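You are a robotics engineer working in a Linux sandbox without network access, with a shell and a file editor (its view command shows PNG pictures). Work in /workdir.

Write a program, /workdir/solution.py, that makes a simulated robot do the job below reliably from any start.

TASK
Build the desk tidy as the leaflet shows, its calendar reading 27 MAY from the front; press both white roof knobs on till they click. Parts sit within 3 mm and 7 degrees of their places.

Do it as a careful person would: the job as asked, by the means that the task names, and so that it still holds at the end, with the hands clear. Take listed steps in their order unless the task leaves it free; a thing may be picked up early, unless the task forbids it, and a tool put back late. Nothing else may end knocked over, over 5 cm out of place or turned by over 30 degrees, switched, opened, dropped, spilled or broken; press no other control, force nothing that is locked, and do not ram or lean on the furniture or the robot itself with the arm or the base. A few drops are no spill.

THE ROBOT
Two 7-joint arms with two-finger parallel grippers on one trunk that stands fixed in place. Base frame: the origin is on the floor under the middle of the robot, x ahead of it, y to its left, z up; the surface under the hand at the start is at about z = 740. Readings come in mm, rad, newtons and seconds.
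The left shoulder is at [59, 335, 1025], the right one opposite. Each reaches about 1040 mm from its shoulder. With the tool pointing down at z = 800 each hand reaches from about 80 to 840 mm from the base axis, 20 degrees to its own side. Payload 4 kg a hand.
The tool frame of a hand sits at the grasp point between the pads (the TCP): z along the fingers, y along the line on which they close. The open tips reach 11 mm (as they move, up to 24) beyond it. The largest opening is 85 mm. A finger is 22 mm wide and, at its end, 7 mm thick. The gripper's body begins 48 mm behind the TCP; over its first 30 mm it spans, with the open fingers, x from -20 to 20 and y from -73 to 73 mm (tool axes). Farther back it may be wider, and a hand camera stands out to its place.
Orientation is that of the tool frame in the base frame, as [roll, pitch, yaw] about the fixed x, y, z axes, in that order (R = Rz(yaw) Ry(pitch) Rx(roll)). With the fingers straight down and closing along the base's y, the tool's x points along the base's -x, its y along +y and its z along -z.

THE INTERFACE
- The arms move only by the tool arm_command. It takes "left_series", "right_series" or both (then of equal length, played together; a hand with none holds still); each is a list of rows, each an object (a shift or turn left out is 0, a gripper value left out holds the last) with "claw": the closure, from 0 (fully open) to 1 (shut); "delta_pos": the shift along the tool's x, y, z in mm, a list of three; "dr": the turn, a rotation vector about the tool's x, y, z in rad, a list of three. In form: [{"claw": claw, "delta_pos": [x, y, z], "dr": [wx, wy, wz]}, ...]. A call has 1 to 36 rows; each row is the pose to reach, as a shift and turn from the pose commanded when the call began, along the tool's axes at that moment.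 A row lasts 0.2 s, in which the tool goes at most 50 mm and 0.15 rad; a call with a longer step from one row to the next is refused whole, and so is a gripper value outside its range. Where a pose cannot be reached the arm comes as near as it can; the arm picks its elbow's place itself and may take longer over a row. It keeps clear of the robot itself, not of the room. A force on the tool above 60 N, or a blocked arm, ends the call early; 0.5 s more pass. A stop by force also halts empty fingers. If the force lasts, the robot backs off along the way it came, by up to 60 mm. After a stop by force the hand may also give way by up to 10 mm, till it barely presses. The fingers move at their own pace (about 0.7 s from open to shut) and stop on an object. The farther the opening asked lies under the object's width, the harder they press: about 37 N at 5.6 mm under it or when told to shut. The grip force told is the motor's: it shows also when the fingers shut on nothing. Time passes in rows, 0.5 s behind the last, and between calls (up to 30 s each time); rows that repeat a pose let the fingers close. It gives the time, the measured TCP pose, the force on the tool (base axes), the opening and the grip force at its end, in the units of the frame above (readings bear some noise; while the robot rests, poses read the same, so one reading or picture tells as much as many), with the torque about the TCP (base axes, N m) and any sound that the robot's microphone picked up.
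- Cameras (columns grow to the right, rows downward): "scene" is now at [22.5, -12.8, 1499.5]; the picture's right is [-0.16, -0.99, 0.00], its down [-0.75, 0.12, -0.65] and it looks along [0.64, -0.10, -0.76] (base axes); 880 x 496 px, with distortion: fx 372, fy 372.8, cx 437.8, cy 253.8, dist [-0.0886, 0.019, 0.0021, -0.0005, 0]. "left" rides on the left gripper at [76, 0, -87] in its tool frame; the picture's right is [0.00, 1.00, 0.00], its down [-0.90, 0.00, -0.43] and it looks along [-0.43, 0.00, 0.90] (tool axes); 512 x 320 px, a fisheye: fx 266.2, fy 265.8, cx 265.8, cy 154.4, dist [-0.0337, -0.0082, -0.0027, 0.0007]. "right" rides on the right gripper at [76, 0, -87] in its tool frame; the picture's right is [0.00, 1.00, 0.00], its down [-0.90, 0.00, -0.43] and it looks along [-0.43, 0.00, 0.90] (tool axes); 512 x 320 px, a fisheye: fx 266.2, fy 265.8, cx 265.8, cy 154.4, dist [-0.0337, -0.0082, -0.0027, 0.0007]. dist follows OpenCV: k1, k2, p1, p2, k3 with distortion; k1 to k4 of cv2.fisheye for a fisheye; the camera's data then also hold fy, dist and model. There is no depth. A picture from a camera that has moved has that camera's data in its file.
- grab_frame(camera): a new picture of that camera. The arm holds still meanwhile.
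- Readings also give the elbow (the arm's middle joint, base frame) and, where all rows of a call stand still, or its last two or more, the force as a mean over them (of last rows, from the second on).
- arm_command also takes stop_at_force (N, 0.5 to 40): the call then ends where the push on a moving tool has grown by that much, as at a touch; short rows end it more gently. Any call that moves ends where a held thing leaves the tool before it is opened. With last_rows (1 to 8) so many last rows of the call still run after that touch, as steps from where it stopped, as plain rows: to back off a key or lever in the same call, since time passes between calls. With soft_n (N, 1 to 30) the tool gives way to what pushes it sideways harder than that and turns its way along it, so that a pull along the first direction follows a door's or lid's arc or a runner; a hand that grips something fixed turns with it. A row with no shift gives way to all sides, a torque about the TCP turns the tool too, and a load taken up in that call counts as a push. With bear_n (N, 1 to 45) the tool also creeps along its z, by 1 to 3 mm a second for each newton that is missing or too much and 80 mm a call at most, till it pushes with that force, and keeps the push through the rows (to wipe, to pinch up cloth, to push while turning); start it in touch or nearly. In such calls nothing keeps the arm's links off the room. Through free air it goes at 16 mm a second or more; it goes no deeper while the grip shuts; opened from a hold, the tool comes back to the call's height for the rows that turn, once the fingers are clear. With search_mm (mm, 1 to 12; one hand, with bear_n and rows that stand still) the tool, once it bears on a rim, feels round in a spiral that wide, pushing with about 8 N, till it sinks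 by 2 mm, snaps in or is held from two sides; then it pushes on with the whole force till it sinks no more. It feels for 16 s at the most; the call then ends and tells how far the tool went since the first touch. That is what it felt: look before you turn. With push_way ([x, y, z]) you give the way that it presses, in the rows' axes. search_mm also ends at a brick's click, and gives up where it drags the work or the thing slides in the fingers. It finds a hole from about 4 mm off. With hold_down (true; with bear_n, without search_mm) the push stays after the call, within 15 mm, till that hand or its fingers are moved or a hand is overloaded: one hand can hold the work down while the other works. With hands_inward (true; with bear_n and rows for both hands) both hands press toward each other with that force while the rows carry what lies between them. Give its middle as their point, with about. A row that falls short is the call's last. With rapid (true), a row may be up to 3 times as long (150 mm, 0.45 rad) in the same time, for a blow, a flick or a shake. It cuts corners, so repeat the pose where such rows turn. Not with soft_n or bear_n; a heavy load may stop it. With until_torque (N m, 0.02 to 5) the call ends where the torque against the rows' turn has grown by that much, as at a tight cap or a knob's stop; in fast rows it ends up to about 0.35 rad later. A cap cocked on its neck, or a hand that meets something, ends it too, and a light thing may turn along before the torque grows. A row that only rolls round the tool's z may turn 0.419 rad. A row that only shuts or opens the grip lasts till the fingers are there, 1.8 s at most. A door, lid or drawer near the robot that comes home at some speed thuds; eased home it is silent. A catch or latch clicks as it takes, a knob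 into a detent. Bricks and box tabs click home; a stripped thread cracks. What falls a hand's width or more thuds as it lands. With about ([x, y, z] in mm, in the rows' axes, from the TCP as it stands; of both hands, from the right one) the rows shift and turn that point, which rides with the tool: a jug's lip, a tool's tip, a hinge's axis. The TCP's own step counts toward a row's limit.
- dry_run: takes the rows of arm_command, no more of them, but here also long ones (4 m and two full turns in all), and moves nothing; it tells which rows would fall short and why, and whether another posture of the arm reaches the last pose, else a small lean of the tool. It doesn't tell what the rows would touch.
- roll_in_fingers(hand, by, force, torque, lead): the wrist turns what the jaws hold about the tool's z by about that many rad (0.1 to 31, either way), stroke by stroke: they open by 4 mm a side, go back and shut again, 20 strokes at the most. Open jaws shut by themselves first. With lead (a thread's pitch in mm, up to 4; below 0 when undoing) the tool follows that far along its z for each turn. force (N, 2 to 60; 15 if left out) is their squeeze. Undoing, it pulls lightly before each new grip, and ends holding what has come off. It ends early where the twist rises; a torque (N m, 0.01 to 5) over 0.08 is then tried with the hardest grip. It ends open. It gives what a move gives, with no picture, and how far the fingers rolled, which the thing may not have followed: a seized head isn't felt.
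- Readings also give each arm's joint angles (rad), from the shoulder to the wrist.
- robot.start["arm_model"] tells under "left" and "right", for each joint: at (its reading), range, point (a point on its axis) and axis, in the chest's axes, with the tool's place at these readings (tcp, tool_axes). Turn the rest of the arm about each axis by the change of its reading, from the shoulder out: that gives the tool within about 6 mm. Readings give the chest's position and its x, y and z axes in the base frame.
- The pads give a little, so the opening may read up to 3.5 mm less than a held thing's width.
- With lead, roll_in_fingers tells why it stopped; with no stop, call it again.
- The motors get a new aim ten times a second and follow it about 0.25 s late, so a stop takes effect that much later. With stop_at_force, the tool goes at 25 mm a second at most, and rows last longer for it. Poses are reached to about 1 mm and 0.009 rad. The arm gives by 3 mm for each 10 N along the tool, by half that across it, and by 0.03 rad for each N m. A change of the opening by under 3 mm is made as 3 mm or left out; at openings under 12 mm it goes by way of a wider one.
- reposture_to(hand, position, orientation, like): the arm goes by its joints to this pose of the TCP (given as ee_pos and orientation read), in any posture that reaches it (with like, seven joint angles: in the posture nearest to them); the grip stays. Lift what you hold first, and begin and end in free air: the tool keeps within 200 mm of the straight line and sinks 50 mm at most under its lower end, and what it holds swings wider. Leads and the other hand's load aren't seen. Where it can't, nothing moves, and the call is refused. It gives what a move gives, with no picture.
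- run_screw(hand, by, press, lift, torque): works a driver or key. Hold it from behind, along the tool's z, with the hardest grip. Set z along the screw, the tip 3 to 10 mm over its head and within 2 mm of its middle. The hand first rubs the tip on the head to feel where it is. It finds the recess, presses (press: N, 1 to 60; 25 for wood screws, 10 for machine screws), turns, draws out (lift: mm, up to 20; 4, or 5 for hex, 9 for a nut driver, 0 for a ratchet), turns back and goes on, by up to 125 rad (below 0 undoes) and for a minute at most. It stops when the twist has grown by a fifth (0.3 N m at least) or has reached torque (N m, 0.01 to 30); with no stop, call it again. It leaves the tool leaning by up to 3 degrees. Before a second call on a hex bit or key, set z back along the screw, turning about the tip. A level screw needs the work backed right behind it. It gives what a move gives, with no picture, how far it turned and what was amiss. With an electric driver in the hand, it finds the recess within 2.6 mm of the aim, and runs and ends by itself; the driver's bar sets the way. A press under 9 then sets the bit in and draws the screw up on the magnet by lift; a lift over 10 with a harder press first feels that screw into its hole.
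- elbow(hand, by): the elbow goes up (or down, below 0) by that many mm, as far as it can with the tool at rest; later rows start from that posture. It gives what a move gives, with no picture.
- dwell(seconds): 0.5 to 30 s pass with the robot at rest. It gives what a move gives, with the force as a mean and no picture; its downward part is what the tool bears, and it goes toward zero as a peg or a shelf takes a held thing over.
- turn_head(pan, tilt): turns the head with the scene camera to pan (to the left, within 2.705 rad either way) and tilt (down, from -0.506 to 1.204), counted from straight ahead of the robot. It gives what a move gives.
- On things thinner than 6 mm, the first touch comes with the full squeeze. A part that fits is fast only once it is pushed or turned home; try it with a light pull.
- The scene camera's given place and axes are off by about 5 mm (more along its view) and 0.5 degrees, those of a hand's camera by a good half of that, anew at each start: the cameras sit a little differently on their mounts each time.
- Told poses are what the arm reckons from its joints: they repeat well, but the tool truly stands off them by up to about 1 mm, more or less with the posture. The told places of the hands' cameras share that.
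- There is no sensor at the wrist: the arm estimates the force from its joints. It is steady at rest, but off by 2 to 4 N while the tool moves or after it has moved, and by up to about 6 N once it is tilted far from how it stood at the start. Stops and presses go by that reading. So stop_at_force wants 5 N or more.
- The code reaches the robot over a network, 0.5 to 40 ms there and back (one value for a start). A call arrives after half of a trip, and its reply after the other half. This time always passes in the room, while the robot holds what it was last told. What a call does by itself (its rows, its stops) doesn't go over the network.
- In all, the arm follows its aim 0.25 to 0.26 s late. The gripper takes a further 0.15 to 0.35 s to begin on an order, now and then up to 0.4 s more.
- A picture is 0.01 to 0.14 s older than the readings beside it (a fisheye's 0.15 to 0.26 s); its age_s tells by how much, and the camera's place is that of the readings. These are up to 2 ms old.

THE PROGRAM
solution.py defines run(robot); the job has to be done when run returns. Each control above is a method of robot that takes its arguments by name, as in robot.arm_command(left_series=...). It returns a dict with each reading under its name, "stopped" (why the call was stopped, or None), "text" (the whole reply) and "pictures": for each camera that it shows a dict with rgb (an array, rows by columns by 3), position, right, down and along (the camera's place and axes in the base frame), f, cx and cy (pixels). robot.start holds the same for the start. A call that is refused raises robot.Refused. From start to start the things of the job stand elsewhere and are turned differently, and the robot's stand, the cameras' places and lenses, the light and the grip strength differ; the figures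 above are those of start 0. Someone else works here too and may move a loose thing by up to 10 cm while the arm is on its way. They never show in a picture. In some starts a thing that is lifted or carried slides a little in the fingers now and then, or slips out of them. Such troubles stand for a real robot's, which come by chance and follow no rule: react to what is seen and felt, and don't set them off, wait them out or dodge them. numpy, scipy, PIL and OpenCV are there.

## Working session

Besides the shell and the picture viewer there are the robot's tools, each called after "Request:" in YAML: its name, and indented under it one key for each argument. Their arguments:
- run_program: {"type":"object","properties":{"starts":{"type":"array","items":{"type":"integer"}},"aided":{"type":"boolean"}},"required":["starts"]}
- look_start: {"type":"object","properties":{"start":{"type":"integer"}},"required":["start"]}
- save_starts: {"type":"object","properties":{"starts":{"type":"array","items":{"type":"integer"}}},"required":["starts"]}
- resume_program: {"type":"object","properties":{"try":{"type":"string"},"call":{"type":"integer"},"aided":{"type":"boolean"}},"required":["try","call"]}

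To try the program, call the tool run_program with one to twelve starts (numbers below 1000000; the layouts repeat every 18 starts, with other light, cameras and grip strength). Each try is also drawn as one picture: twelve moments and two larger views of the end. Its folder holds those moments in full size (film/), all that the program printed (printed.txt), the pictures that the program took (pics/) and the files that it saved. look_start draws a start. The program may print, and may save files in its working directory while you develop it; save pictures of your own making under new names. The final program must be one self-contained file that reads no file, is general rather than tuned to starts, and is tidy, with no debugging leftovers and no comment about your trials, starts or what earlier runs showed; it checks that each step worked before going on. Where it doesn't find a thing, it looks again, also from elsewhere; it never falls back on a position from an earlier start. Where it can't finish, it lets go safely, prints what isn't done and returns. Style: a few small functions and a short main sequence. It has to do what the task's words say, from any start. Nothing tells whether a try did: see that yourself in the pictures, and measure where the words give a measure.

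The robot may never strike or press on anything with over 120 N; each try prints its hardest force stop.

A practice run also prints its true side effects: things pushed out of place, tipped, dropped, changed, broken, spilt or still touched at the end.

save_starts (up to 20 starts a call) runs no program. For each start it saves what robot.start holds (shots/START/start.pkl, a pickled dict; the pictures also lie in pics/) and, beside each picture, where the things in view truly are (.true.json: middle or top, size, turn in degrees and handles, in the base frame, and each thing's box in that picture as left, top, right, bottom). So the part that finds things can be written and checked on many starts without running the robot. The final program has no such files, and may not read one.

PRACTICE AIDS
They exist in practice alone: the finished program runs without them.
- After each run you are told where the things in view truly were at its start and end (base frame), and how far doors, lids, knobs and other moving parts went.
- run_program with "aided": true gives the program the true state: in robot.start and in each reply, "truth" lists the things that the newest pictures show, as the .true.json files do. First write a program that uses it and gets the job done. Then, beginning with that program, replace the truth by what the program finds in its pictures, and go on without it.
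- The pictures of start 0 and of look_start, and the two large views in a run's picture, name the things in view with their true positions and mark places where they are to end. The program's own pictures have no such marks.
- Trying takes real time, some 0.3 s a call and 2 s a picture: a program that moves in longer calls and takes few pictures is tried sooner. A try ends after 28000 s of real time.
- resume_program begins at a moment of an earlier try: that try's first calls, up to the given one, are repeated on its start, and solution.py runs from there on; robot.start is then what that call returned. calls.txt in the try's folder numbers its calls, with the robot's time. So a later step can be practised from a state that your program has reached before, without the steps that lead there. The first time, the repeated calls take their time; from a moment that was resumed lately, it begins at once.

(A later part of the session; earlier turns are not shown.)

```bash
cd /workdir/dev && cat src/20_vision.py
```

```text
# ---------------------------------------------------------------- seeing

# Each colour as log(r / g) and log(b / g) off grey, and its least and greatest brightness over the table's.
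COLOURS = {"table": (-0.13, 0.09, 0.3, 9), "blue": (-0.42, 0.38, 0, 9), "green": (-0.34, -0.38, 0, 9),
           "teal": (-0.76, -0.06, 0, 9), "pink": (0.43, 0.15, 0, 9), "purple": (0.25, 0.5, 0, 9),
           "wood": (0.15, -0.29, 0, 9), "cream": (0.08, -0.2, 0, 9), "yellow": (0.18, -0.75, 0, 9),
           "orange": (0.5, -0.55, 0, 9), "white": (0, -0.02, 0, 9), "paper": (0.02, -0.05, 0.55, 9),
           "dark": (-0.02, 0.03, 0, 0.85)}


class Camera(Body):
    """What a camera's views share: the small error of its mount, and how it shows grey and the table."""

    def __init__(self):
        super().__init__(None, np.eye(4))
        self.grey, self.bright = None, None


def picture_pose(picture):
    u, _, vt = np.linalg.svd(np.c_[picture["right"], picture["down"], picture["along"]])
    return pose(picture["position"], u @ vt)


class View:
    """A picture with the camera's pose and lens, and the robot's hands and their loads that stand in it."""

    def __init__(self, picture, told, camera, hands=(), loads=()):
        self.told, self.camera, self.hands, self.loads = told, camera, hands, loads
        self.focal = np.array([picture["f"], picture.get("fy", picture["f"])])
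        self.centre = np.array([picture["cx"], picture["cy"]])
        self.dist = np.asarray(picture.get("dist", np.zeros(5)), float)
        self.fisheye = picture.get("model") == "fisheye"
        self.rgb = cv2.GaussianBlur(picture["rgb"].astype(np.float32), (0, 0), 0.6)
        self.logs, self.maps = np.log(self.rgb + 4), {}
        self.top = np.log(np.maximum(np.percentile(self.rgb, 99.8, axis=(0, 1)), 0.8 * max(self.rgb.max(), 245)) + 4)
        if camera.grey is None:
            self.balance()

    @property
    def T(self):
        return self.told @ self.camera.T

    @property
    def eye(self):
        return self.T[:3, 3]

    def seen_from(self, frame):
        """The same view with all poses given in another frame, for looking at the hands' loads."""
        view = copy.copy(self)
        view.told, view.loads = inv(frame) @ self.told, ()
        view.hands = [Body(hand.shape, inv(frame) @ hand.T) for hand in self.hands]
        return view

    def lens(self, q):
        """Pixels of points in the camera's own frame."""
        xy, z, k = q[..., :2], q[..., 2:], self.dist
        if self.fisheye:
            r = np.linalg.norm(xy, axis=-1, keepdims=True) + 1e-9
            t = np.minimum(np.arctan2(r, z), 1.4)
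            xy = xy / r * t * np.polyval([*k[3::-1], 1], t * t)
        else:
            xy = np.clip(xy / np.maximum(z, 1e-3), -2, 2)
            r2 = (xy ** 2).sum(-1, keepdims=True)
            xy = xy * (np.polyval([k[4], k[1], k[0], 1], r2) + 2 * xy @ k[[3, 2], None]) + r2 * k[[3, 2]]
        return xy * self.focal + self.centre

    def pixels(self, points):
        return self.lens(put(inv(self.T), points))

    def slope(self, points):
        """Pixels per mm along the base's axes, as (n, 2, 3)."""
        uv = self.pixels(points[..., None, :] + np.r_[AXES, -AXES] / 2)
        return np.swapaxes(uv[..., :3, :] - uv[..., 3:, :], -1, -2)

    def sees(self, points, bodies=()):
        uv = self.pixels(points)
        ok = (uv > 4).all(1) & (uv < np.array(self.rgb.shape[1::-1]) - 5).all(1)
        if self.fisheye:
            ok &= np.linalg.norm(uv - self.centre, axis=1) < 245
        for body in [*self.hands, *self.loads, *bodies]:
            ok[ok] = ~body.hides(points[ok], self.eye)
        return ok

    def sample(self, uv, image=None):
        return cv2.remap(self.rgb if image is None else image, np.ascontiguousarray(uv, np.float32), None,
                         cv2.INTER_LINEAR, borderMode=cv2.BORDER_REPLICATE)

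    def balance(self):
        """Learns the camera's colour cast from the bluer part of the table, where it is not overexposed."""
        spots = np.mgrid[340:800:10, -350:400:10, TABLE_TOP:TABLE_TOP + 1].reshape(3, -1).T
        logs = self.sample(self.pixels(spots[self.sees(spots)])[None], self.logs)[0]
        blue = logs[:, 2] - logs[:, 0]
        self.camera.bright = np.median(logs[blue >= np.percentile(blue, 60)])
        blue[(logs > self.top - 0.05).any(1)] = -9
        table = np.median(logs[blue >= np.percentile(blue, 70)], axis=0)
        self.camera.grey = table[[0, 2]] - table[1] - [-0.15, 0.11]

    def above_surroundings(self, level):
        around = cv2.medianBlur(np.clip(100 * level, 0, 255).astype(np.uint8), 91 if self.fisheye else 21)
        return level - around / np.float32(100)

    @cached_property
    def warmth(self):
        """How much redder and brighter each pixel is than its surroundings; shadows hardly change that."""
        return self.above_surroundings(1.2 * self.logs[..., 0] - self.logs[..., 2])

    def shadowless(self):
        """The same view with its edges taken from the warmth, weighted so that blur does not shift them."""
        view, blue = copy.copy(self), self.rgb[..., 2] + 4
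        shade = 100 + 150 * np.expm1(self.warmth) * blue / cv2.GaussianBlur(blue, (0, 0), 5)
        view.rgb, view.maps = np.dstack([shade] * 3), {"white": self.likeness("white")}
        return view

    def likeness(self, colour):
        """For each pixel, how well it shows the colour, from 0 to 1."""
        if colour not in self.maps:
            *hue, least, most = COLOURS[colour]
            tint = np.insert(hue + self.camera.grey, 1, 0)
            top = self.top + (0 if colour in ("wood", "cream") else 9)
            k = (tint - top).argmin()
            hue, seen = (logs[..., [0, 2]] - logs[..., [1]] - self.camera.grey
                         for logs in (np.minimum(self.logs[..., [k]] + tint - tint[k], top), self.logs))
            size = np.linalg.norm(hue, axis=-1, keepdims=True) + 1e-6
            depth = np.clip((seen * hue).sum(-1, keepdims=True) / size ** 2, 0.7, 1.4)
            like = np.exp(-((seen - depth * hue) ** 2 / (0.085 + 0.1 * size) ** 2).sum(-1))
            like *= np.clip((top[k] - self.logs[..., k]) / 0.06, 0, 1)
            light = np.exp(self.logs.mean(-1) - self.camera.bright)
            like *= (light > least) & (light < most)
            if colour == "white":
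                like *= np.clip((self.above_surroundings(self.logs[..., 0] - 3.1) - 0.03) / 0.12, 0, 1)
                tint = np.exp(-((seen @ [0.8, 0.6]) / 0.15) ** 2) * np.clip((0.45 - seen @ [0.6, -0.8]) / 0.15, 0, 1)
                like = np.maximum(like, 0.8 * tint * np.clip((self.warmth - 0.08) / 0.15, 0, 1))
            if colour == "wood" and not self.fisheye:
                lines = cv2.morphologyEx(self.rgb[..., 2], cv2.MORPH_BLACKHAT, np.ones((9, 9))) > 40
                glare = np.clip((self.logs - self.top + 0.06) / 0.04, 0, 1).min(-1)
                like = np.maximum(like, 0.6 * glare * ndimage.maximum_filter(lines, 21))
            self.maps[colour] = like.astype(np.float32)
        return self.maps[colour]

    def cover(self, bodies, rim=0.0, colours=None):
        """The pixels that the bodies cover, or only their boxes of some colours."""
        mask = np.zeros(self.rgb.shape[:2], np.float32)
        for body in bodies:
            for box, colour in zip(body.shape.boxes + np.tile([-rim, rim], 3), body.shape.colours):
                q = put(inv(self.T) @ body.T, np.vstack([p for p, _ in box_lines(box, 50)]))
                q = q[q[:, 2] > 0.2 * np.linalg.norm(q, axis=1)]
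                if len(q) and (colours is None or colour in colours):
                    cv2.fillConvexPoly(mask, cv2.convexHull(self.lens(q).round().astype(np.int32)), 1)
        return mask

    def unexplained(self, colour, known):
        """For each pixel, how well it shows the colour where none of the known bodies accounts for that."""
        alike = [c for c in COLOURS if np.hypot(*np.subtract(COLOURS[c], COLOURS[colour])[:2]) < 0.33]
        covered = self.cover(known, 1.5 if self.fisheye else 5, {*alike} - {"table", "dark"})
        return np.minimum(2 * self.likeness(colour), 1) * (1 - covered) * (1 - self.cover(known, 20, ["paper"]))

    def grain(self, blur):
        """Edge strength and direction about each pixel, as a vector at twice the edge's angle."""
        if blur not in self.maps:
            gx, gy = (cv2.Sobel(self.rgb, cv2.CV_32F, i, 1 - i) / 4 for i in (1, 0))
            twice = np.dstack([(gy * gy - gx * gx).sum(-1), -2 * (gx * gy).sum(-1)])
            floor = (10 + 0.1 * self.rgb.mean(-1, keepdims=True)) ** 2
            twice /= np.linalg.norm(twice, axis=-1, keepdims=True) + floor
            self.maps[blur] = cv2.GaussianBlur(twice, (0, 0), blur)
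        return self.maps[blur]

    def edge_points(self, body, bodies):
        """The body's edge points that are in sight, in its own frame."""
        edges = body.shape.outline(put(inv(body.T), self.eye))
        return edges[self.sees(put(body.T, edges[:, :3]), bodies)]

    def face_points(self, body, bodies):
        """The body's surface points that face the camera in plain sight, and their colours."""
        faces, colours = body.shape.faces
        points, normals = put(body.T, faces[:, :3]), faces[:, 3:] @ body.T[:3, :3].T
        ok = ((self.eye - points) * normals).sum(1) > 0.3 * np.linalg.norm(self.eye - points, axis=1)
        ok[ok] = self.sees(points[ok], bodies)
        return points[ok], colours[ok]

    def traces(self, T, edges):
        """Edge points in the base frame, with their slopes and their directions in the picture."""
        points = put(T, edges[:, :3])
        slope = self.slope(points)
        tangent = np.einsum("nij,nj->ni", slope, edges[:, 3:] @ T[:3, :3].T)
        return points, slope, tangent / (np.linalg.norm(tangent, axis=1, keepdims=True) + 1e-9)

    def nearest_edges(self, uv, tangent, reach):
        """Offsets across each edge point to the likeliest picture edge, and their strength (0 to 1)."""
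        t = np.arange(-reach - 1.5, reach + 1.6, 0.5)
        line = uv[:, None] + t[:, None] * (tangent[:, ::-1] * [-1, 1])[:, None]
        profile = sum(self.sample(line + s * tangent[:, None]) for s in (-1.5, -0.5, 0.5, 1.5)) / 4
        step = np.linalg.norm(profile[:, 3:] - profile[:, :-3], axis=2)
        t = t[1:-2] + 0.25
        a, b, c = step[:, :-2], step[:, 1:-1], step[:, 2:]
        floor = 4 + 0.04 * profile.mean((1, 2))[:, None]
        strength = np.where((b > a) & (b >= c) & (b > floor), b / (b + 3 * floor), 0)
        best = (strength * np.exp(-(t[1:-1] / reach) ** 2)).argmax(1)
        a, b, c, strength = (v[np.arange(len(uv)), best] for v in (a, b, c, strength))
        return t[1:-1][best] + 0.25 * (a - c) / np.minimum(a - 2 * b + c, -1e-6), strength


def motion_terms(across, points, T):
    """Pixels per shift and turn of the frame T, along its own axes."""
    g = across @ T[:3, :3]
    return np.c_[g, np.cross(put(inv(T), points), g)]


def fit(views, bodies, free, others=(), reaches=(5, 4, 3, 2, 1.5, 1.5)):
    """Moves bodies and camera mounts till the models' edges lie on those in the pictures.

    free maps each of them to its leeway (three shifts, three turns); others only hide things.
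    Returns for each body which of its edge points in sight lie on a picture edge.
    """
    index = {thing: slice(6 * i, 6 * i + 6) for i, thing in enumerate(free)}
    first = {thing: thing.local for thing in free}
    prior = 1 / np.concatenate([np.broadcast_to(s, 6) for s in free.values()]) ** 2
    for k, reach in enumerate(reaches):
        if k % 3 == 0:
            shown = {(v, b): v.edge_points(b, [*bodies, *others]) for v in views for b in bodies}
        A, y, strengths, agree = [np.zeros((0, len(prior)))], [[]], [[]], {b: [[]] for b in bodies}
        for (view, body), edges in shown.items():
            if len(edges):
                points, slope, tangent = view.traces(body.T, edges)
                offset, strength = view.nearest_edges(view.pixels(points), tangent, reach)
                across = np.einsum("ni,nij->nj", tangent[:, ::-1] * [-1, 1], slope)
                rows = np.zeros((len(points), len(prior)))
                for thing in {body, body.parent} & set(free):
                    rows[:, index[thing]] = motion_terms(across, points, thing.T)
                if view.camera in free:
                    rows[:, index[view.camera]] = -motion_terms(across, points, view.T)
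                A.append(rows), y.append(offset), strengths.append(strength)
                agree[body].append((strength > 0) & (np.abs(offset) < 0.8))
        A, y, strengths = np.vstack(A), np.concatenate(y), np.concatenate(strengths)
        drift = np.concatenate([twist(inv(first[thing]) @ thing.local) for thing in free])
        step = np.zeros(len(prior))
        for scale in (reach, reach / 2, reach / 4, reach / 4):
            w = 4 * strengths / (1 + ((y - A @ step) / scale) ** 2) ** 2
            step = np.linalg.solve(A.T * w @ A + np.diag(prior), A.T @ (w * y) - prior * drift)
        for thing, i in index.items():
            thing.local = thing.local @ pose(step[i][:3], step[i][3:])
    return [np.concatenate(agree[body]) for body in bodies]


def share(agreements):
    """The share of edge points that lie on a picture edge; a handful of points counts for little."""
    points = np.concatenate(agreements)
    return points.sum() / max(len(points), 12)


def match(view, bodies, shifts=np.zeros((1, 3)), others=(), blur=1.0):
    """How well the bodies, shifted by each of the shifts, agree with the picture's colours and edges."""
    def under(points, slope, image):
        return view.sample(view.pixels(points)[:, None] + np.swapaxes(slope @ shifts.T, 1, 2), image)

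    hues, lines = [np.zeros((2, len(shifts)))], [np.zeros((4, len(shifts)))]
    for body in bodies:
        points, colours = view.face_points(body, [*bodies, *others])
        for colour in set(colours):
            some = points[colours == colour][::1 + len(points) // 100]
            hues.append(under(some, view.slope(some), view.likeness(colour)))
        edges = view.edge_points(body, [*bodies, *others])
        if len(edges):
            points, slope, t = view.traces(body.T, edges[::1 + len(edges) // 120])
            twice = np.c_[t[:, 0] ** 2 - t[:, 1] ** 2, 2 * t[:, 0] * t[:, 1]]
            lines.append(np.maximum(np.einsum("nsk,nk->ns", under(points, slope, view.grain(blur)), twice), 0))
    return np.vstack(hues).mean(0) * np.vstack(lines).mean(0)


def search(view, bodies, starts, span, others=()):
    """Slides the first body, with its children, about each start pose; gives (score, pose), best first."""
    root, kept, found = bodies[0], bodies[0].local, []
    size = max(2 * np.linalg.norm(starts[0][:3, 3] - view.eye) / view.focal[0], span / 8)
    n = int(span / size + 0.01)
    shifts = size * np.mgrid[-n:n + 1, -n:n + 1, 0:1].reshape(3, -1).T
    for T in starts:
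        root.T = T
        scores = match(view, bodies, shifts, others, blur=1.0 if span < 8 * size else 2.0)
        found.append((scores.max(), pose(shifts[scores.argmax()]) @ T))
    root.local = kept
    return sorted(found, key=lambda f: -f[0])


def blobs(view, like, shape, rest, table):
    """Places on the table, as (score, place), where a map of the picture shows a patch like a shape at any heading."""
    cell, corners = 3, put(rest, shape.hull if shape is KNOB else shape.corners)
    level = corners[:, 2].mean()
    grid = np.moveaxis(np.mgrid[-400:400:cell, -600:600:cell, 0:1][..., 0], 0, -1) + [*table.T[:2, 3], level]
    behind = view.eye + (grid - view.eye) * (view.eye[2] - TABLE_TOP) / (view.eye[2] - level)
    seen = view.sees(grid.reshape(-1, 3)).reshape(grid.shape[:2])
    seen &= (np.abs(put(inv(table.T), behind)[..., :2]) < TABLE.hi[:2] - 12).all(-1)
    flat, best = view.sample(view.pixels(grid), like) * seen, -np.inf
    slant = np.average(grid, (0, 1), flat + 1e-9 * seen + 1e-15) - view.eye
    for turn in np.arange(0, np.pi, np.pi / 18):
        p = put(spin(Z, turn), corners - corners.mean(0))
        p = (p - p[:, 2:] * np.clip(slant / slant[2], -1.5, 1.5))[:, 1::-1] / cell
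        half = int(np.abs(p).max()) + 5
        inner = np.zeros((2 * half + 1, 2 * half + 1))
        cv2.fillConvexPoly(inner, cv2.convexHull((p + half).round().astype(np.int32)), 1)
        rim = cv2.dilate(inner, np.ones((7, 7))) - inner
        best = np.maximum(best, cv2.filter2D(flat, -1, inner / inner.sum() - (1.4 if shape is KNOB else 0.7) * rim / rim.sum()))
    peaks = np.argwhere((best == cv2.dilate(best, np.ones((13, 13)))) & (best > 0.02))
    return sorted(((best[i, j], grid[i, j]) for i, j in peaks), key=lambda peak: -peak[0])


def evidence(view, shape, table, known):
    """For each of a shape's colours a map: 1 where it shows unexplained, -1 where it lacks and nothing may hide it."""
    standing = [*view.hands, *(body for body in known if body.shape.colours[0] != "dark")]
    over_table, plain = np.pad(view.cover([table], 25)[1:-1, 1:-1], 1), 1 - view.cover(standing)
    return [over_table * (view.unexplained(colour, known) - plain * np.maximum(1 - 2 * view.likeness(colour), 0))
            for colour in np.unique(shape.faces[1])]


def aspect_match(view, maps, grain, shape, poses, near):
    """How much of the maps the shape covers at each pose, and how well its edges run along the picture's."""
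    def pixels(points):
        return view.lens(points @ np.swapaxes(M[:, :3, :3], 1, 2) + M[:, None, :3, 3])

    M = inv(view.T) @ poses
    eyes = -np.einsum("nji,nj->ni", M[:, :3, :3], M[:, :3, 3]) - shape.middle
    points, colours, areas, edges = (table[(eyes @ SIGHTS.T).argmax(1)] for table in shape.aspects)
    uv, nearness = pixels(points), np.minimum(((view.eye - near) ** 2).sum() / (eyes ** 2).sum(1), 1.5)
    score = sum(view.sample(uv, layer) * (colours == i) for i, layer in enumerate(maps)).mean(1) * areas * nearness
    if grain is not None:
        uv = pixels(edges[..., :3])
        twice = np.exp(2j * np.angle((pixels(edges[..., :3] + edges[..., 3:]) - uv) @ [1, 1j]))
        score += 3 * np.maximum((view.sample(uv, grain) @ [1, -1j] * twice).real, 0).mean(1) * np.clip(score, 0, 0.6)
    return score


def jostled(poses, about, shift, angle, random):
    """The poses, each shifted and turned at random about one of its own points."""
    moves, sizes = np.tile(np.eye(4), (len(poses), 1, 1)), random.uniform(0.2, 1, (len(poses), 1))
    moves[:, :3, :3] = Rotation.from_rotvec(random.normal(0, angle, (len(poses), 3)) * sizes).as_matrix()
    moves[:, :3, 3] = random.normal(0, shift, (len(poses), 3)) * sizes
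    return poses @ pose(about) @ moves @ pose(-about)


def locate(views, shape, near, table, known):
    """Poses of any tilt near a place in which a shape fills the unexplained patches of its colours, best first."""
    def scores(poses, size):
        each = [aspect_match(view, [cv2.GaussianBlur(layer, (0, 0), 1 + 3 * size) for layer in layers],
                             view.grain(0.6 + 6 * size) if size < 0.5 else None, shape, poses, near)
                for view, layers in zip(views, maps)]
        lowest = (poses[:, 2, :3] @ shape.hull.T).min(1) + poses[:, 2, 3] - TABLE_TOP
        astray = np.maximum(abs(lowest - 52) - 53, np.linalg.norm(poses[:, :3] @ [*shape.middle, 1] - near, axis=1) - 120)
        return (np.mean(each, 0) + np.min(each, 0)) / 2 - 0.05 * np.maximum(astray, 0)

    random, maps = np.random.default_rng(0), [evidence(view, shape, table, known) for view in views]
    poses = jostled(np.tile(pose(near + 15 * Z - shape.middle), (8000, 1, 1)), shape.middle, 45, 9, random)
    poses, angle = poses[np.argsort(-scores(poses, 1))], min(40 / shape.size.max(), 0.7)
    for count, size in (200, 1), (80, 0.5), (40, 0.35), (0, 0.3), (25, 0.2), (15, 0.08):
        poses = poses[:count] if count else np.array([T @ S for T in poses[:8] for S in [np.eye(4), *shape.flips[0]]])
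        for _ in range(7):
            tries = np.r_[poses, jostled(np.tile(poses, (15, 1, 1)), shape.middle, 14 * size, angle * size, random)]
            values = scores(tries, size).reshape(16, -1)
            poses = tries.reshape(16, -1, 4, 4)[values.argmax(0), np.arange(len(poses))][np.argsort(-values.max(0))]
    NOTE("locate", values.max())
    distinct = [T for i, T in enumerate(poses) if all(misfit(T, U) > 8 for U in poses[:i])]
    return distinct[:4] if values.max() > 0.12 else []


def hue_share(views, body, others):
    """How well the body's faces show their colours in the views, from 0 to 1."""
    found = [np.zeros(2)]
    for view in views:
        points, colours = view.face_points(body, [body, *others])
        found += [view.sample(view.pixels(points[colours == c])[None], view.likeness(c))[0] for c in set(colours)]
    return np.concatenate(found).mean()


def legibility(views, body, prints, others):
    """How well the marks on the body's faces agree with the prints, each (pose of the face, bitmap)."""
    total = 0.0
    for view, (face, marks) in itertools.product(views, prints):
        T, (h, w) = body.T @ face, marks.shape
        facing = T[:3, 2] @ unit(view.eye - T[:3, 3])
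        row, column = np.mgrid[:h, :w]
        points = put(T, np.dstack([column - (w - 1) / 2, (h - 1) / 2 - row, 0 * row]) / 2)
        if facing > 0.3 and view.sees(points[::h - 1, ::w - 1].reshape(-1, 3), others).all():
            ink = cv2.morphologyEx(view.sample(view.pixels(points), view.logs).mean(-1), cv2.MORPH_BLACKHAT, np.ones((15, 15)))
            total += facing * (cv2.matchTemplate(ink, marks[2:-2, 2:-2], cv2.TM_CCOEFF_NORMED).max() ** 3 - 0.3)
    return total


def hole_in(views, centre):
    """The direction in which a knob's hole shows as a dark spot; straight down if it does not show."""
    ways = Rotation.from_euler("ZY", np.c_[np.arange(900) * 2.4, np.arccos(np.linspace(-0.7, 1, 900))])
    spots = np.stack([ways.apply(p) for p in [7.3 * Z, *ring(6.9 * Z, Z, 4.5, 8)[:, :3]]], 1)
    total = np.zeros(len(spots))
    for view in views:
        facing = spots @ unit(view.eye - centre) / KNOB.radius
        shade = view.sample(view.pixels(centre + spots), view.logs).mean(-1)
        depth = np.where(facing[:, 1:] > 0.45, shade[:, 1:], 9).min(1) - shade[:, 0]
        total += np.where((facing[:, 0] > 0.4) & view.sees(centre + spots[:, 0]), depth - 0.1, 0)
    NOTE("hole", total.max(), unit(spots[total.argmax(), 0]))
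    return unit(spots[total.argmax(), 0]) if total.max() > 0.6 else -Z
```

```bash
cd /workdir/dev && cat src/30_arm.py src/40_desk.py
```

```text
# ---------------------------------------------------------------- the arms

UPPER_ARM, FOREARM, HAND = 420.8, 314.3, 309.5
JOINT_LOW = np.array([-2.9, -1.9, -3.0, 0.16, -1.75, -1.95, -2.8])
JOINT_HIGH = np.array([2.9, 1.9, 3.0, 2.42, 1.75, 1.95, 2.8])
OPEN = 85
BACK_OFF = 70
LINKS = [Shape([], blunt=[(-50, 50, -50, 50, -40, length + 40, None)]) for length in (UPPER_ARM, FOREARM)]


class Arm:
    """One arm with its gripper and camera."""

    def __init__(self, robot, name):
        self.robot, self.name = robot, name
        self.side = 1 if name == "left" else -1
        self.signs = np.array([-self.side, 1, self.side, 1, self.side, 1, self.side])
        self.shoulder = np.array(robot.start["chest position"]) + [60, 330 * self.side, 0]
        self.rest = aimed([210, 410 * self.side, 1050], -Z, -Y)
        self.clicks = 0
        self.read(robot.start)
        self.aim, self.held, self.span = self.T, None, 0
        self.mount = inv(self.T) @ picture_pose(robot.start["pictures"][name])
        self.camera = Camera()

    def read(self, reply):
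        turn = Rotation.from_euler("xyz", reply[self.name + "_orientation"]).as_matrix()
        self.T = pose(reply[self.name + "_ee_pos"], turn)
        self.q = np.array(reply[self.name + "_joint angles"]) * self.signs
        self.width = reply[self.name + "_grip_width"]
        self.force = np.array(reply[self.name + "_contact_force"])
        self.stop, self.reply = reply.get("stopped"), reply
        self.clicks += any(sound in str(reply.get("heard")) for sound in ("click", "snap"))

    def posture(self, T):
        """Joint angles with the elbow up for one pose or many; NaN where they would near a limit or the head."""
        wrist = T[..., :3, 3] - HAND * T[..., :3, 2]
        d = wrist - self.shoulder
        span = np.linalg.norm(d, axis=-1)
        bend = np.arccos(np.clip((span ** 2 - UPPER_ARM ** 2 - FOREARM ** 2) / (2 * UPPER_ARM * FOREARM), -1, 1))
        lean = np.arccos(d[..., 2] / span) - np.arctan2(FOREARM * np.sin(bend), UPPER_ARM + FOREARM * np.cos(bend))
        swing = np.arctan2(d[..., 1], d[..., 0])
        forearm = Rotation.from_euler("ZY", np.c_[swing.ravel(), np.ravel(lean + bend)]).inv().as_matrix()
        M = forearm.reshape(T[..., :3, :3].shape) @ T[..., :3, :3] * [-1, -1, 1]
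        s = np.where(M[..., 0, 2] > 0, 1, -1)
        q = np.stack([swing, lean, 0 * s, bend, np.arctan2(s * M[..., 1, 2], s * M[..., 0, 2]),
                      s * np.arccos(np.clip(M[..., 2, 2], -1, 1)), np.arctan2(s * M[..., 2, 1], -s * M[..., 2, 0])], -1)
        ok = ((q > JOINT_LOW) & (q < JOINT_HIGH)).all(-1) & (np.abs(q[..., 5]) > 0.25)
        ok &= np.hypot(wrist[..., 0] + 60, wrist[..., 1]) > 140
        return np.where(ok[..., None], q, np.nan)

    def chain(self, q):
        """The poses of the upper arm, the forearm and the tool at joint angles q."""
        upper = pose(self.shoulder) @ spin(Z, q[0]) @ spin(Y, q[1]) @ spin(Z, q[2])
        fore = upper @ pose(Z * UPPER_ARM, Y * q[3])
        return upper, fore, fore @ pose(Z * FOREARM, Z * q[4]) @ spin(Y, q[5]) @ pose(Z * HAND, Z * (q[6] + np.pi))

    def strain(self, T):
        """How awkward poses are for this arm; infinite where they are out of reach."""
        bend, roll, pitch, twirl = np.moveaxis(self.posture(T)[..., 3:], -1, 0)
        over = np.stack([0.3 - bend, 0.6 - bend, bend - 2.1, abs(roll) - 0.6, 0.7 - pitch, pitch - 1.7, abs(twirl) - 1.9], -1)
        return np.nan_to_num(np.maximum(over, 0) @ [20, 4, 3, 1, 2, 4, 1] + 0.1 * abs(twirl), nan=np.inf, posinf=np.inf)

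    def detour(self, T):
        """The largest joint turn from here to each pose."""
        return np.nan_to_num(np.abs(self.posture(T) - self.q).max(-1))

    def lifted(self, T, height):
        """The pose raised to a height, and shifted toward the shoulder or away if it must be."""
        inward = unit((self.shoulder - T[:3, 3]) * [1, 1, 0])
        tries = [pose(inward * d + Z * (height - T[2, 3])) @ T for d in (0, 30, -30, 60, -60, 100, 150)]
        return next((U for U in tries if self.strain(U) < np.inf), T)

    def bodies(self, T, width=None):
        """The hand and what it holds, with the tool at T."""
        hand = Body(gripper(round(self.width if width is None else width)), T)
        return [hand, Body(self.held.shape, T @ self.held.local)] if self.held else [hand]

    def limbs(self, q, width=None):
        """The whole arm at joint angles q."""
        *links, tool = self.chain(q)
        return [*map(Body, LINKS, links), *self.bodies(tool, width)]

    def jump(self, T, q=None, splits=3):
        """Goes by the joints, through free air; a way that the robot refuses is taken in halves."""
        q = self.posture(T) if q is None else q
        try:
            self.read(self.robot.reposture_to(hand=self.name, position=T[:3, 3].tolist(),
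                                              orientation=Rotation.from_matrix(T[:3, :3]).as_euler("xyz").tolist(),
                                              like=(q * self.signs).tolist()))
        except self.robot.Refused:
            if not splits:
                raise Mishap(f"the {self.name} arm finds no way") from None
            half = (self.q + q) / 2
            self.jump(self.chain(half)[2], half, splits - 1)
            return self.jump(T, q, splits - 1)
        self.aim = self.T if self.stop else T
        self.check_hold()
        if self.stop:
            raise Mishap(f"the {self.name} arm was stopped")

    def move(self, *poses, step=30.0, width=None, **options):
        """Goes straight from pose to pose; returns whether the last one was reached without a stop."""
        path = [self.aim]
        for T in poses:
            distance, angle = apart(path[-1], T)
            path += between(path[-1], T, int(max(distance / step, angle / min(0.1, step / 80))) + 1)
        claw = {} if width is None else {"claw": float(np.clip(1 - width / OPEN, 0, 1))}
        for i in range(0, len(path) - 1, 36):
            leg = path[i:i + 37]
            shifts = [twist(inv(self.aim) @ T).tolist() for T in leg[1:]]
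            rows = [{"delta_pos": d[:3], "dr": d[3:], **claw} for d in shifts]
            self.read(self.robot.arm_command(**{self.name + "_series": rows}, **options))
            if "out of reach" in self.reply["text"] and misfit(self.T, leg[-1]) > 4:
                self.stop = self.stop or "out of reach"
            if self.stop:
                line = [T for A, B in zip(leg, leg[1:]) for T in between(A, B, 20)]
                self.aim = min(line, key=lambda T: np.linalg.norm(T[:3] - self.T[:3]))
                self.aim = self.aim if apart(self.aim, self.T)[0] < 3 else self.T
                break
            self.aim = leg[-1]
        self.check_hold()
        return not self.stop

    def feel(self, *poses, force=10):
        """Goes slowly, and stops at a touch."""
        return self.move(*poses, step=2.5, stop_at_force=force)

    def press(self, force):
        """Presses straight down till it bears with a force."""
        self.move(raised(self.aim, -32), step=1.6, stop_at_force=force)

    def drag(self, shift):
        """Goes down till it touches, and then sideways while it bears down lightly."""
        self.feel(raised(self.aim, -14), force=7)
        self.move(self.aim, self.aim, pose(shift) @ self.aim, step=4, bear_n=10, push_way=(-self.aim[2, :3]).tolist())
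        self.aim = self.T

    def check_hold(self):
        """Notices the loss of the held part, which is then looked for under the hand."""
        part = self.held
        if part and ("left the tool" in (self.stop or "") or self.width < max(self.span - 4, 1)):
            self.release()
            part.local, part.lost_at = None, part.middle
            raise Mishap("it slipped out of the fingers")

    def release(self):
        part, self.held = self.held, None
        part.parent, part.local = None, part.T

    def grip(self, width):
        self.move(self.aim, width=width)


# ---------------------------------------------------------------- the desk: what is where, and moving about

STILL = [0.01] * 3 + [1e-4] * 3
MOUNT = [3, 3, 3, 0.006, 0.006, 0.006]


class Desk:
    """Both arms, and all that is known to stand on the table."""

    def __init__(self, robot):
        self.robot, self.head = robot, Camera()
        self.arms = [Arm(robot, name) for name in HANDS]
        self.table, self.leaflet, self.mat, self.rack, self.stand, self.base = (
            Body(shape) for shape in (TABLE, LEAFLET, MAT, RACK, STAND, BASE))
        self.walls = Body(WALLS, np.eye(4), self.table)
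        self.parts = {part.name: part for part in kit()}

    def other(self, arm):
        return self.arms[arm is self.arms[0]]

    @property
    def clicks(self):
        return sum(arm.clicks for arm in self.arms)

    def tidy(self):
        return [self.base, *(part for part in self.parts.values() if part.placed)]

    def things(self, *without):
        """What stands on the table, as far as it has been found."""
        every = [self.leaflet, self.mat, self.rack, self.stand, self.base, *self.parts.values()]
        without = [*without, *(arm.held for arm in self.arms)]
        return [body for body in every if body.local is not None and body not in without]

    def goal(self, part):
        under = self.parts.get(part.on)
        return (under.T @ inv(under.place) if under else self.base.T) @ part.place

    def floor(self, point):
        """The height of the table, or of the mat on it, under a point."""
        on_mat = self.mat.local is not None and MAT.holds(put(inv(self.mat.T), point) * [1, 1, 0] + Z)
        return TABLE_TOP + MAT.hi[2] * on_mat

    def room(self, bodies, *without, enough=25.0):
        """The least distance from the bodies to anything in the room."""
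        fixed = [self.table, self.walls] if self.table.local is not None else []
        return min(body.clearance(self.things(*without) + fixed, enough) for body in bodies)

    def free_space(self, *without):
        """A function that tells how far points on the table are from its edge and from the things on it."""
        cell, corner = 3, self.table.T[:2, 3] - 900
        free = np.zeros((600, 600), np.uint8)
        for body in [self.table, *self.things(*without)]:
            outline = (put(body.T, body.shape.corners)[:, :2] - corner) / cell
            cv2.fillConvexPoly(free, cv2.convexHull(outline.round().astype(np.int32)), int(body is self.table))
        gaps = cell * cv2.distanceTransform(free, cv2.DIST_L2, 5).T
        return lambda points: gaps[tuple(np.moveaxis((points[..., :2] - corner) / cell + 0.5, -1, 0).astype(int))]

    def headroom(self, shape, T, *without, gap=15.0):
        """How far a shape at T has to rise till it can be carried off."""
        for rise in range(150, -1, -3):
            if self.room([Body(shape, raised(T, rise))], *without, enough=gap) < gap:
                return rise + 3
        return 0

    def lift(self, part):
        """How far a part is to be lifted to be over its neighbours."""
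        near = [body for body in self.things(part, self.leaflet) if part.clearance([body], 45) < 45]
        top = max([TABLE_TOP, *(put(body.T, body.shape.corners)[:, 2].max() for body in near)])
        return max(top - put(part.T, part.shape.corners)[:, 2].min() + 15, 35)

    def arm_room(self, arm, q, width=None, enough=25.0):
        """The least room that an arm has at joint angles q; it keeps a wider berth of the other arm."""
        if np.isnan(q).any():
            return -np.inf
        limbs, others = arm.limbs(q, width), self.other(arm).limbs(self.other(arm).q)
        enough = min(limb.clearance(others, 1.6 * enough) for limb in limbs) / 1.6
        return self.room(limbs[2:], enough=enough)

    def crowds(self, arm, T):
        """Whether an arm with its tool at T comes near the other one at its rest."""
        other = self.other(arm)
        others = other.limbs(other.posture(other.rest))[:3]
        return min(limb.clearance(others, 40) for limb in arm.limbs(np.nan_to_num(arm.posture(T)))) < 40

    def swept_room(self, arm, start, end):
        """The least room along a move by the joints."""
        count = int(np.nan_to_num(np.abs(end - start) @ [25, 25, 10, 20, 12, 12, 6])) + 3
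        return min(self.arm_room(arm, q) for q in np.linspace(start, end, count))

    def travel(self, arm, T, width=None):
        """Takes the hand through free air to T, over whatever is in the way; an idle other arm makes way first."""
        if T is not arm.rest:
            self.make_way(arm)
        if width is not None and abs(arm.width - width) > 3:
            arm.grip(width)
        wanted, best = min(self.arm_room(arm, arm.q), self.arm_room(arm, arm.posture(T)), 22) - 4, (-np.inf, [])
        for (inward, back), height in itertools.product(((0, 0), (0, 110), (90, 0)), (0, 860, 910, 960, 1010, 1070)):
            ends = [U if U is arm.rest else pose(unit((arm.shoulder - U[:3, 3]) * [1, 1, 0]) * inward) @ U @ pose(-Z * back)
                    for U in (arm.aim, T)]
            route = [arm.lifted(U, max(height, U[2, 3])) for U in ends if inward or back or U[2, 3] < height] + [T]
            joints = [arm.q, *map(arm.posture, route)]
            room = min(self.swept_room(arm, *leg) for leg in zip(joints, joints[1:]))
            best = max(best, (room, route), key=lambda b: b[0])
            if room >= wanted:
                break
        NOTE("travel", arm.name, len(best[1]), best[0], wanted) if best[0] < wanted else None
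        if best[0] < min(wanted, 3) or not best[1]:
            raise Mishap(f"the {arm.name} arm has no free way")
        for U in best[1]:
            arm.jump(U)

    def park(self, arm):
        if arm.aim is not arm.rest:
            self.travel(arm, arm.rest)
            arm.aim = arm.rest

    def make_way(self, arm):
        if not self.other(arm).held:
            self.park(self.other(arm))

    def viewpoints(self, arm, body, distance, variety=1.0, keep_off=()):
        """Tool poses from which the hand's camera sees a body well, each as unlike those before it as is handy."""
        self.make_way(arm)
        other = self.other(arm)
        choices = np.array(list(itertools.product((1, 1.15, 1.3, 1.5), range(0, 360, 30), (15, 33, 48, 62), range(0, 360, 20))))
        eyes = np.tile(np.eye(4), (len(choices), 1, 1))
        eyes[:, :3, :3] = Rotation.from_euler("ZYZ", choices[:, [3, 2, 1]] - [0, 180, 0], degrees=True).as_matrix()
        eyes[:, :3, 3] = body.middle - eyes[:, :3, 2] * distance * choices[:, :1]
        shown = np.resize(body.exposure(eyes[:72, :3, 3], [*self.things(body), other.bodies(other.T)[0]]), len(eyes))
        tools = eyes @ inv(arm.mount)
        joints = arm.posture(tools)
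        costs = (0.5 * arm.strain(tools) + 0.3 * arm.detour(tools) + 2 * (1 + tools[:, 2, 2])
                 + 4 * choices[:, 0] + abs(choices[:, 2] - 33) / 40 + 8 * (1 - np.minimum(shown, 0.8)) ** 2)
        costs[~(joints[:, 5] > 0.35) | (tools[:, 2, 2] > -0.5) | (shown < 0.1)] = np.inf
        novelty = np.full(len(tools), 1.7)
        while costs.min() < np.inf:
            i = np.argmin(costs - variety * novelty)
            T, costs[i] = tools[i], np.inf
            if arm.bodies(T, OPEN)[0].clearance(keep_off, 35) >= 35 and self.arm_room(arm, joints[i], OPEN, 28) >= 28:
                yield T
                novelty = np.minimum(novelty, Rotation.from_matrix(T[:3, :3].T @ tools[:, :3, :3]).magnitude())

    def stereo(self, arm, baseline=50):
        """Two pictures: one from here and one from a step aside."""
        views = [self.look(arm)]
        steps = [pose(put(spin(Z, a * DEG), X * baseline) + 10 * Z) @ arm.aim for a in range(0, 360, 45)]
        across = [abs((T[:3, 3] - arm.aim[:3, 3]) @ arm.aim[:3, 1]) / baseline for T in steps]
        costs = [arm.strain(T) - self.arm_room(arm, arm.posture(T)) / 2 - 3 * a for T, a in zip(steps, across)]
        if min(costs) < 0:
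            arm.move(steps[np.argmin(costs)])
            views.append(self.look(arm))
        return views

    def look(self, arm):
        """A picture from a hand's camera."""
        arm.read(self.robot.dwell(seconds=0.5))
        self.other(arm).read(arm.reply)
        for each in self.arms:
            each.check_hold()
        picture = self.robot.grab_frame(camera=arm.name)["pictures"][arm.name]
        hands = [Body(gripper(round(a.width), 1), a.T) for a in self.arms]
        loads = [Body(a.held.shape, a.held.T) for a in self.arms if a.held]
        return View(picture, arm.T @ arm.mount, arm.camera, hands, loads)
```

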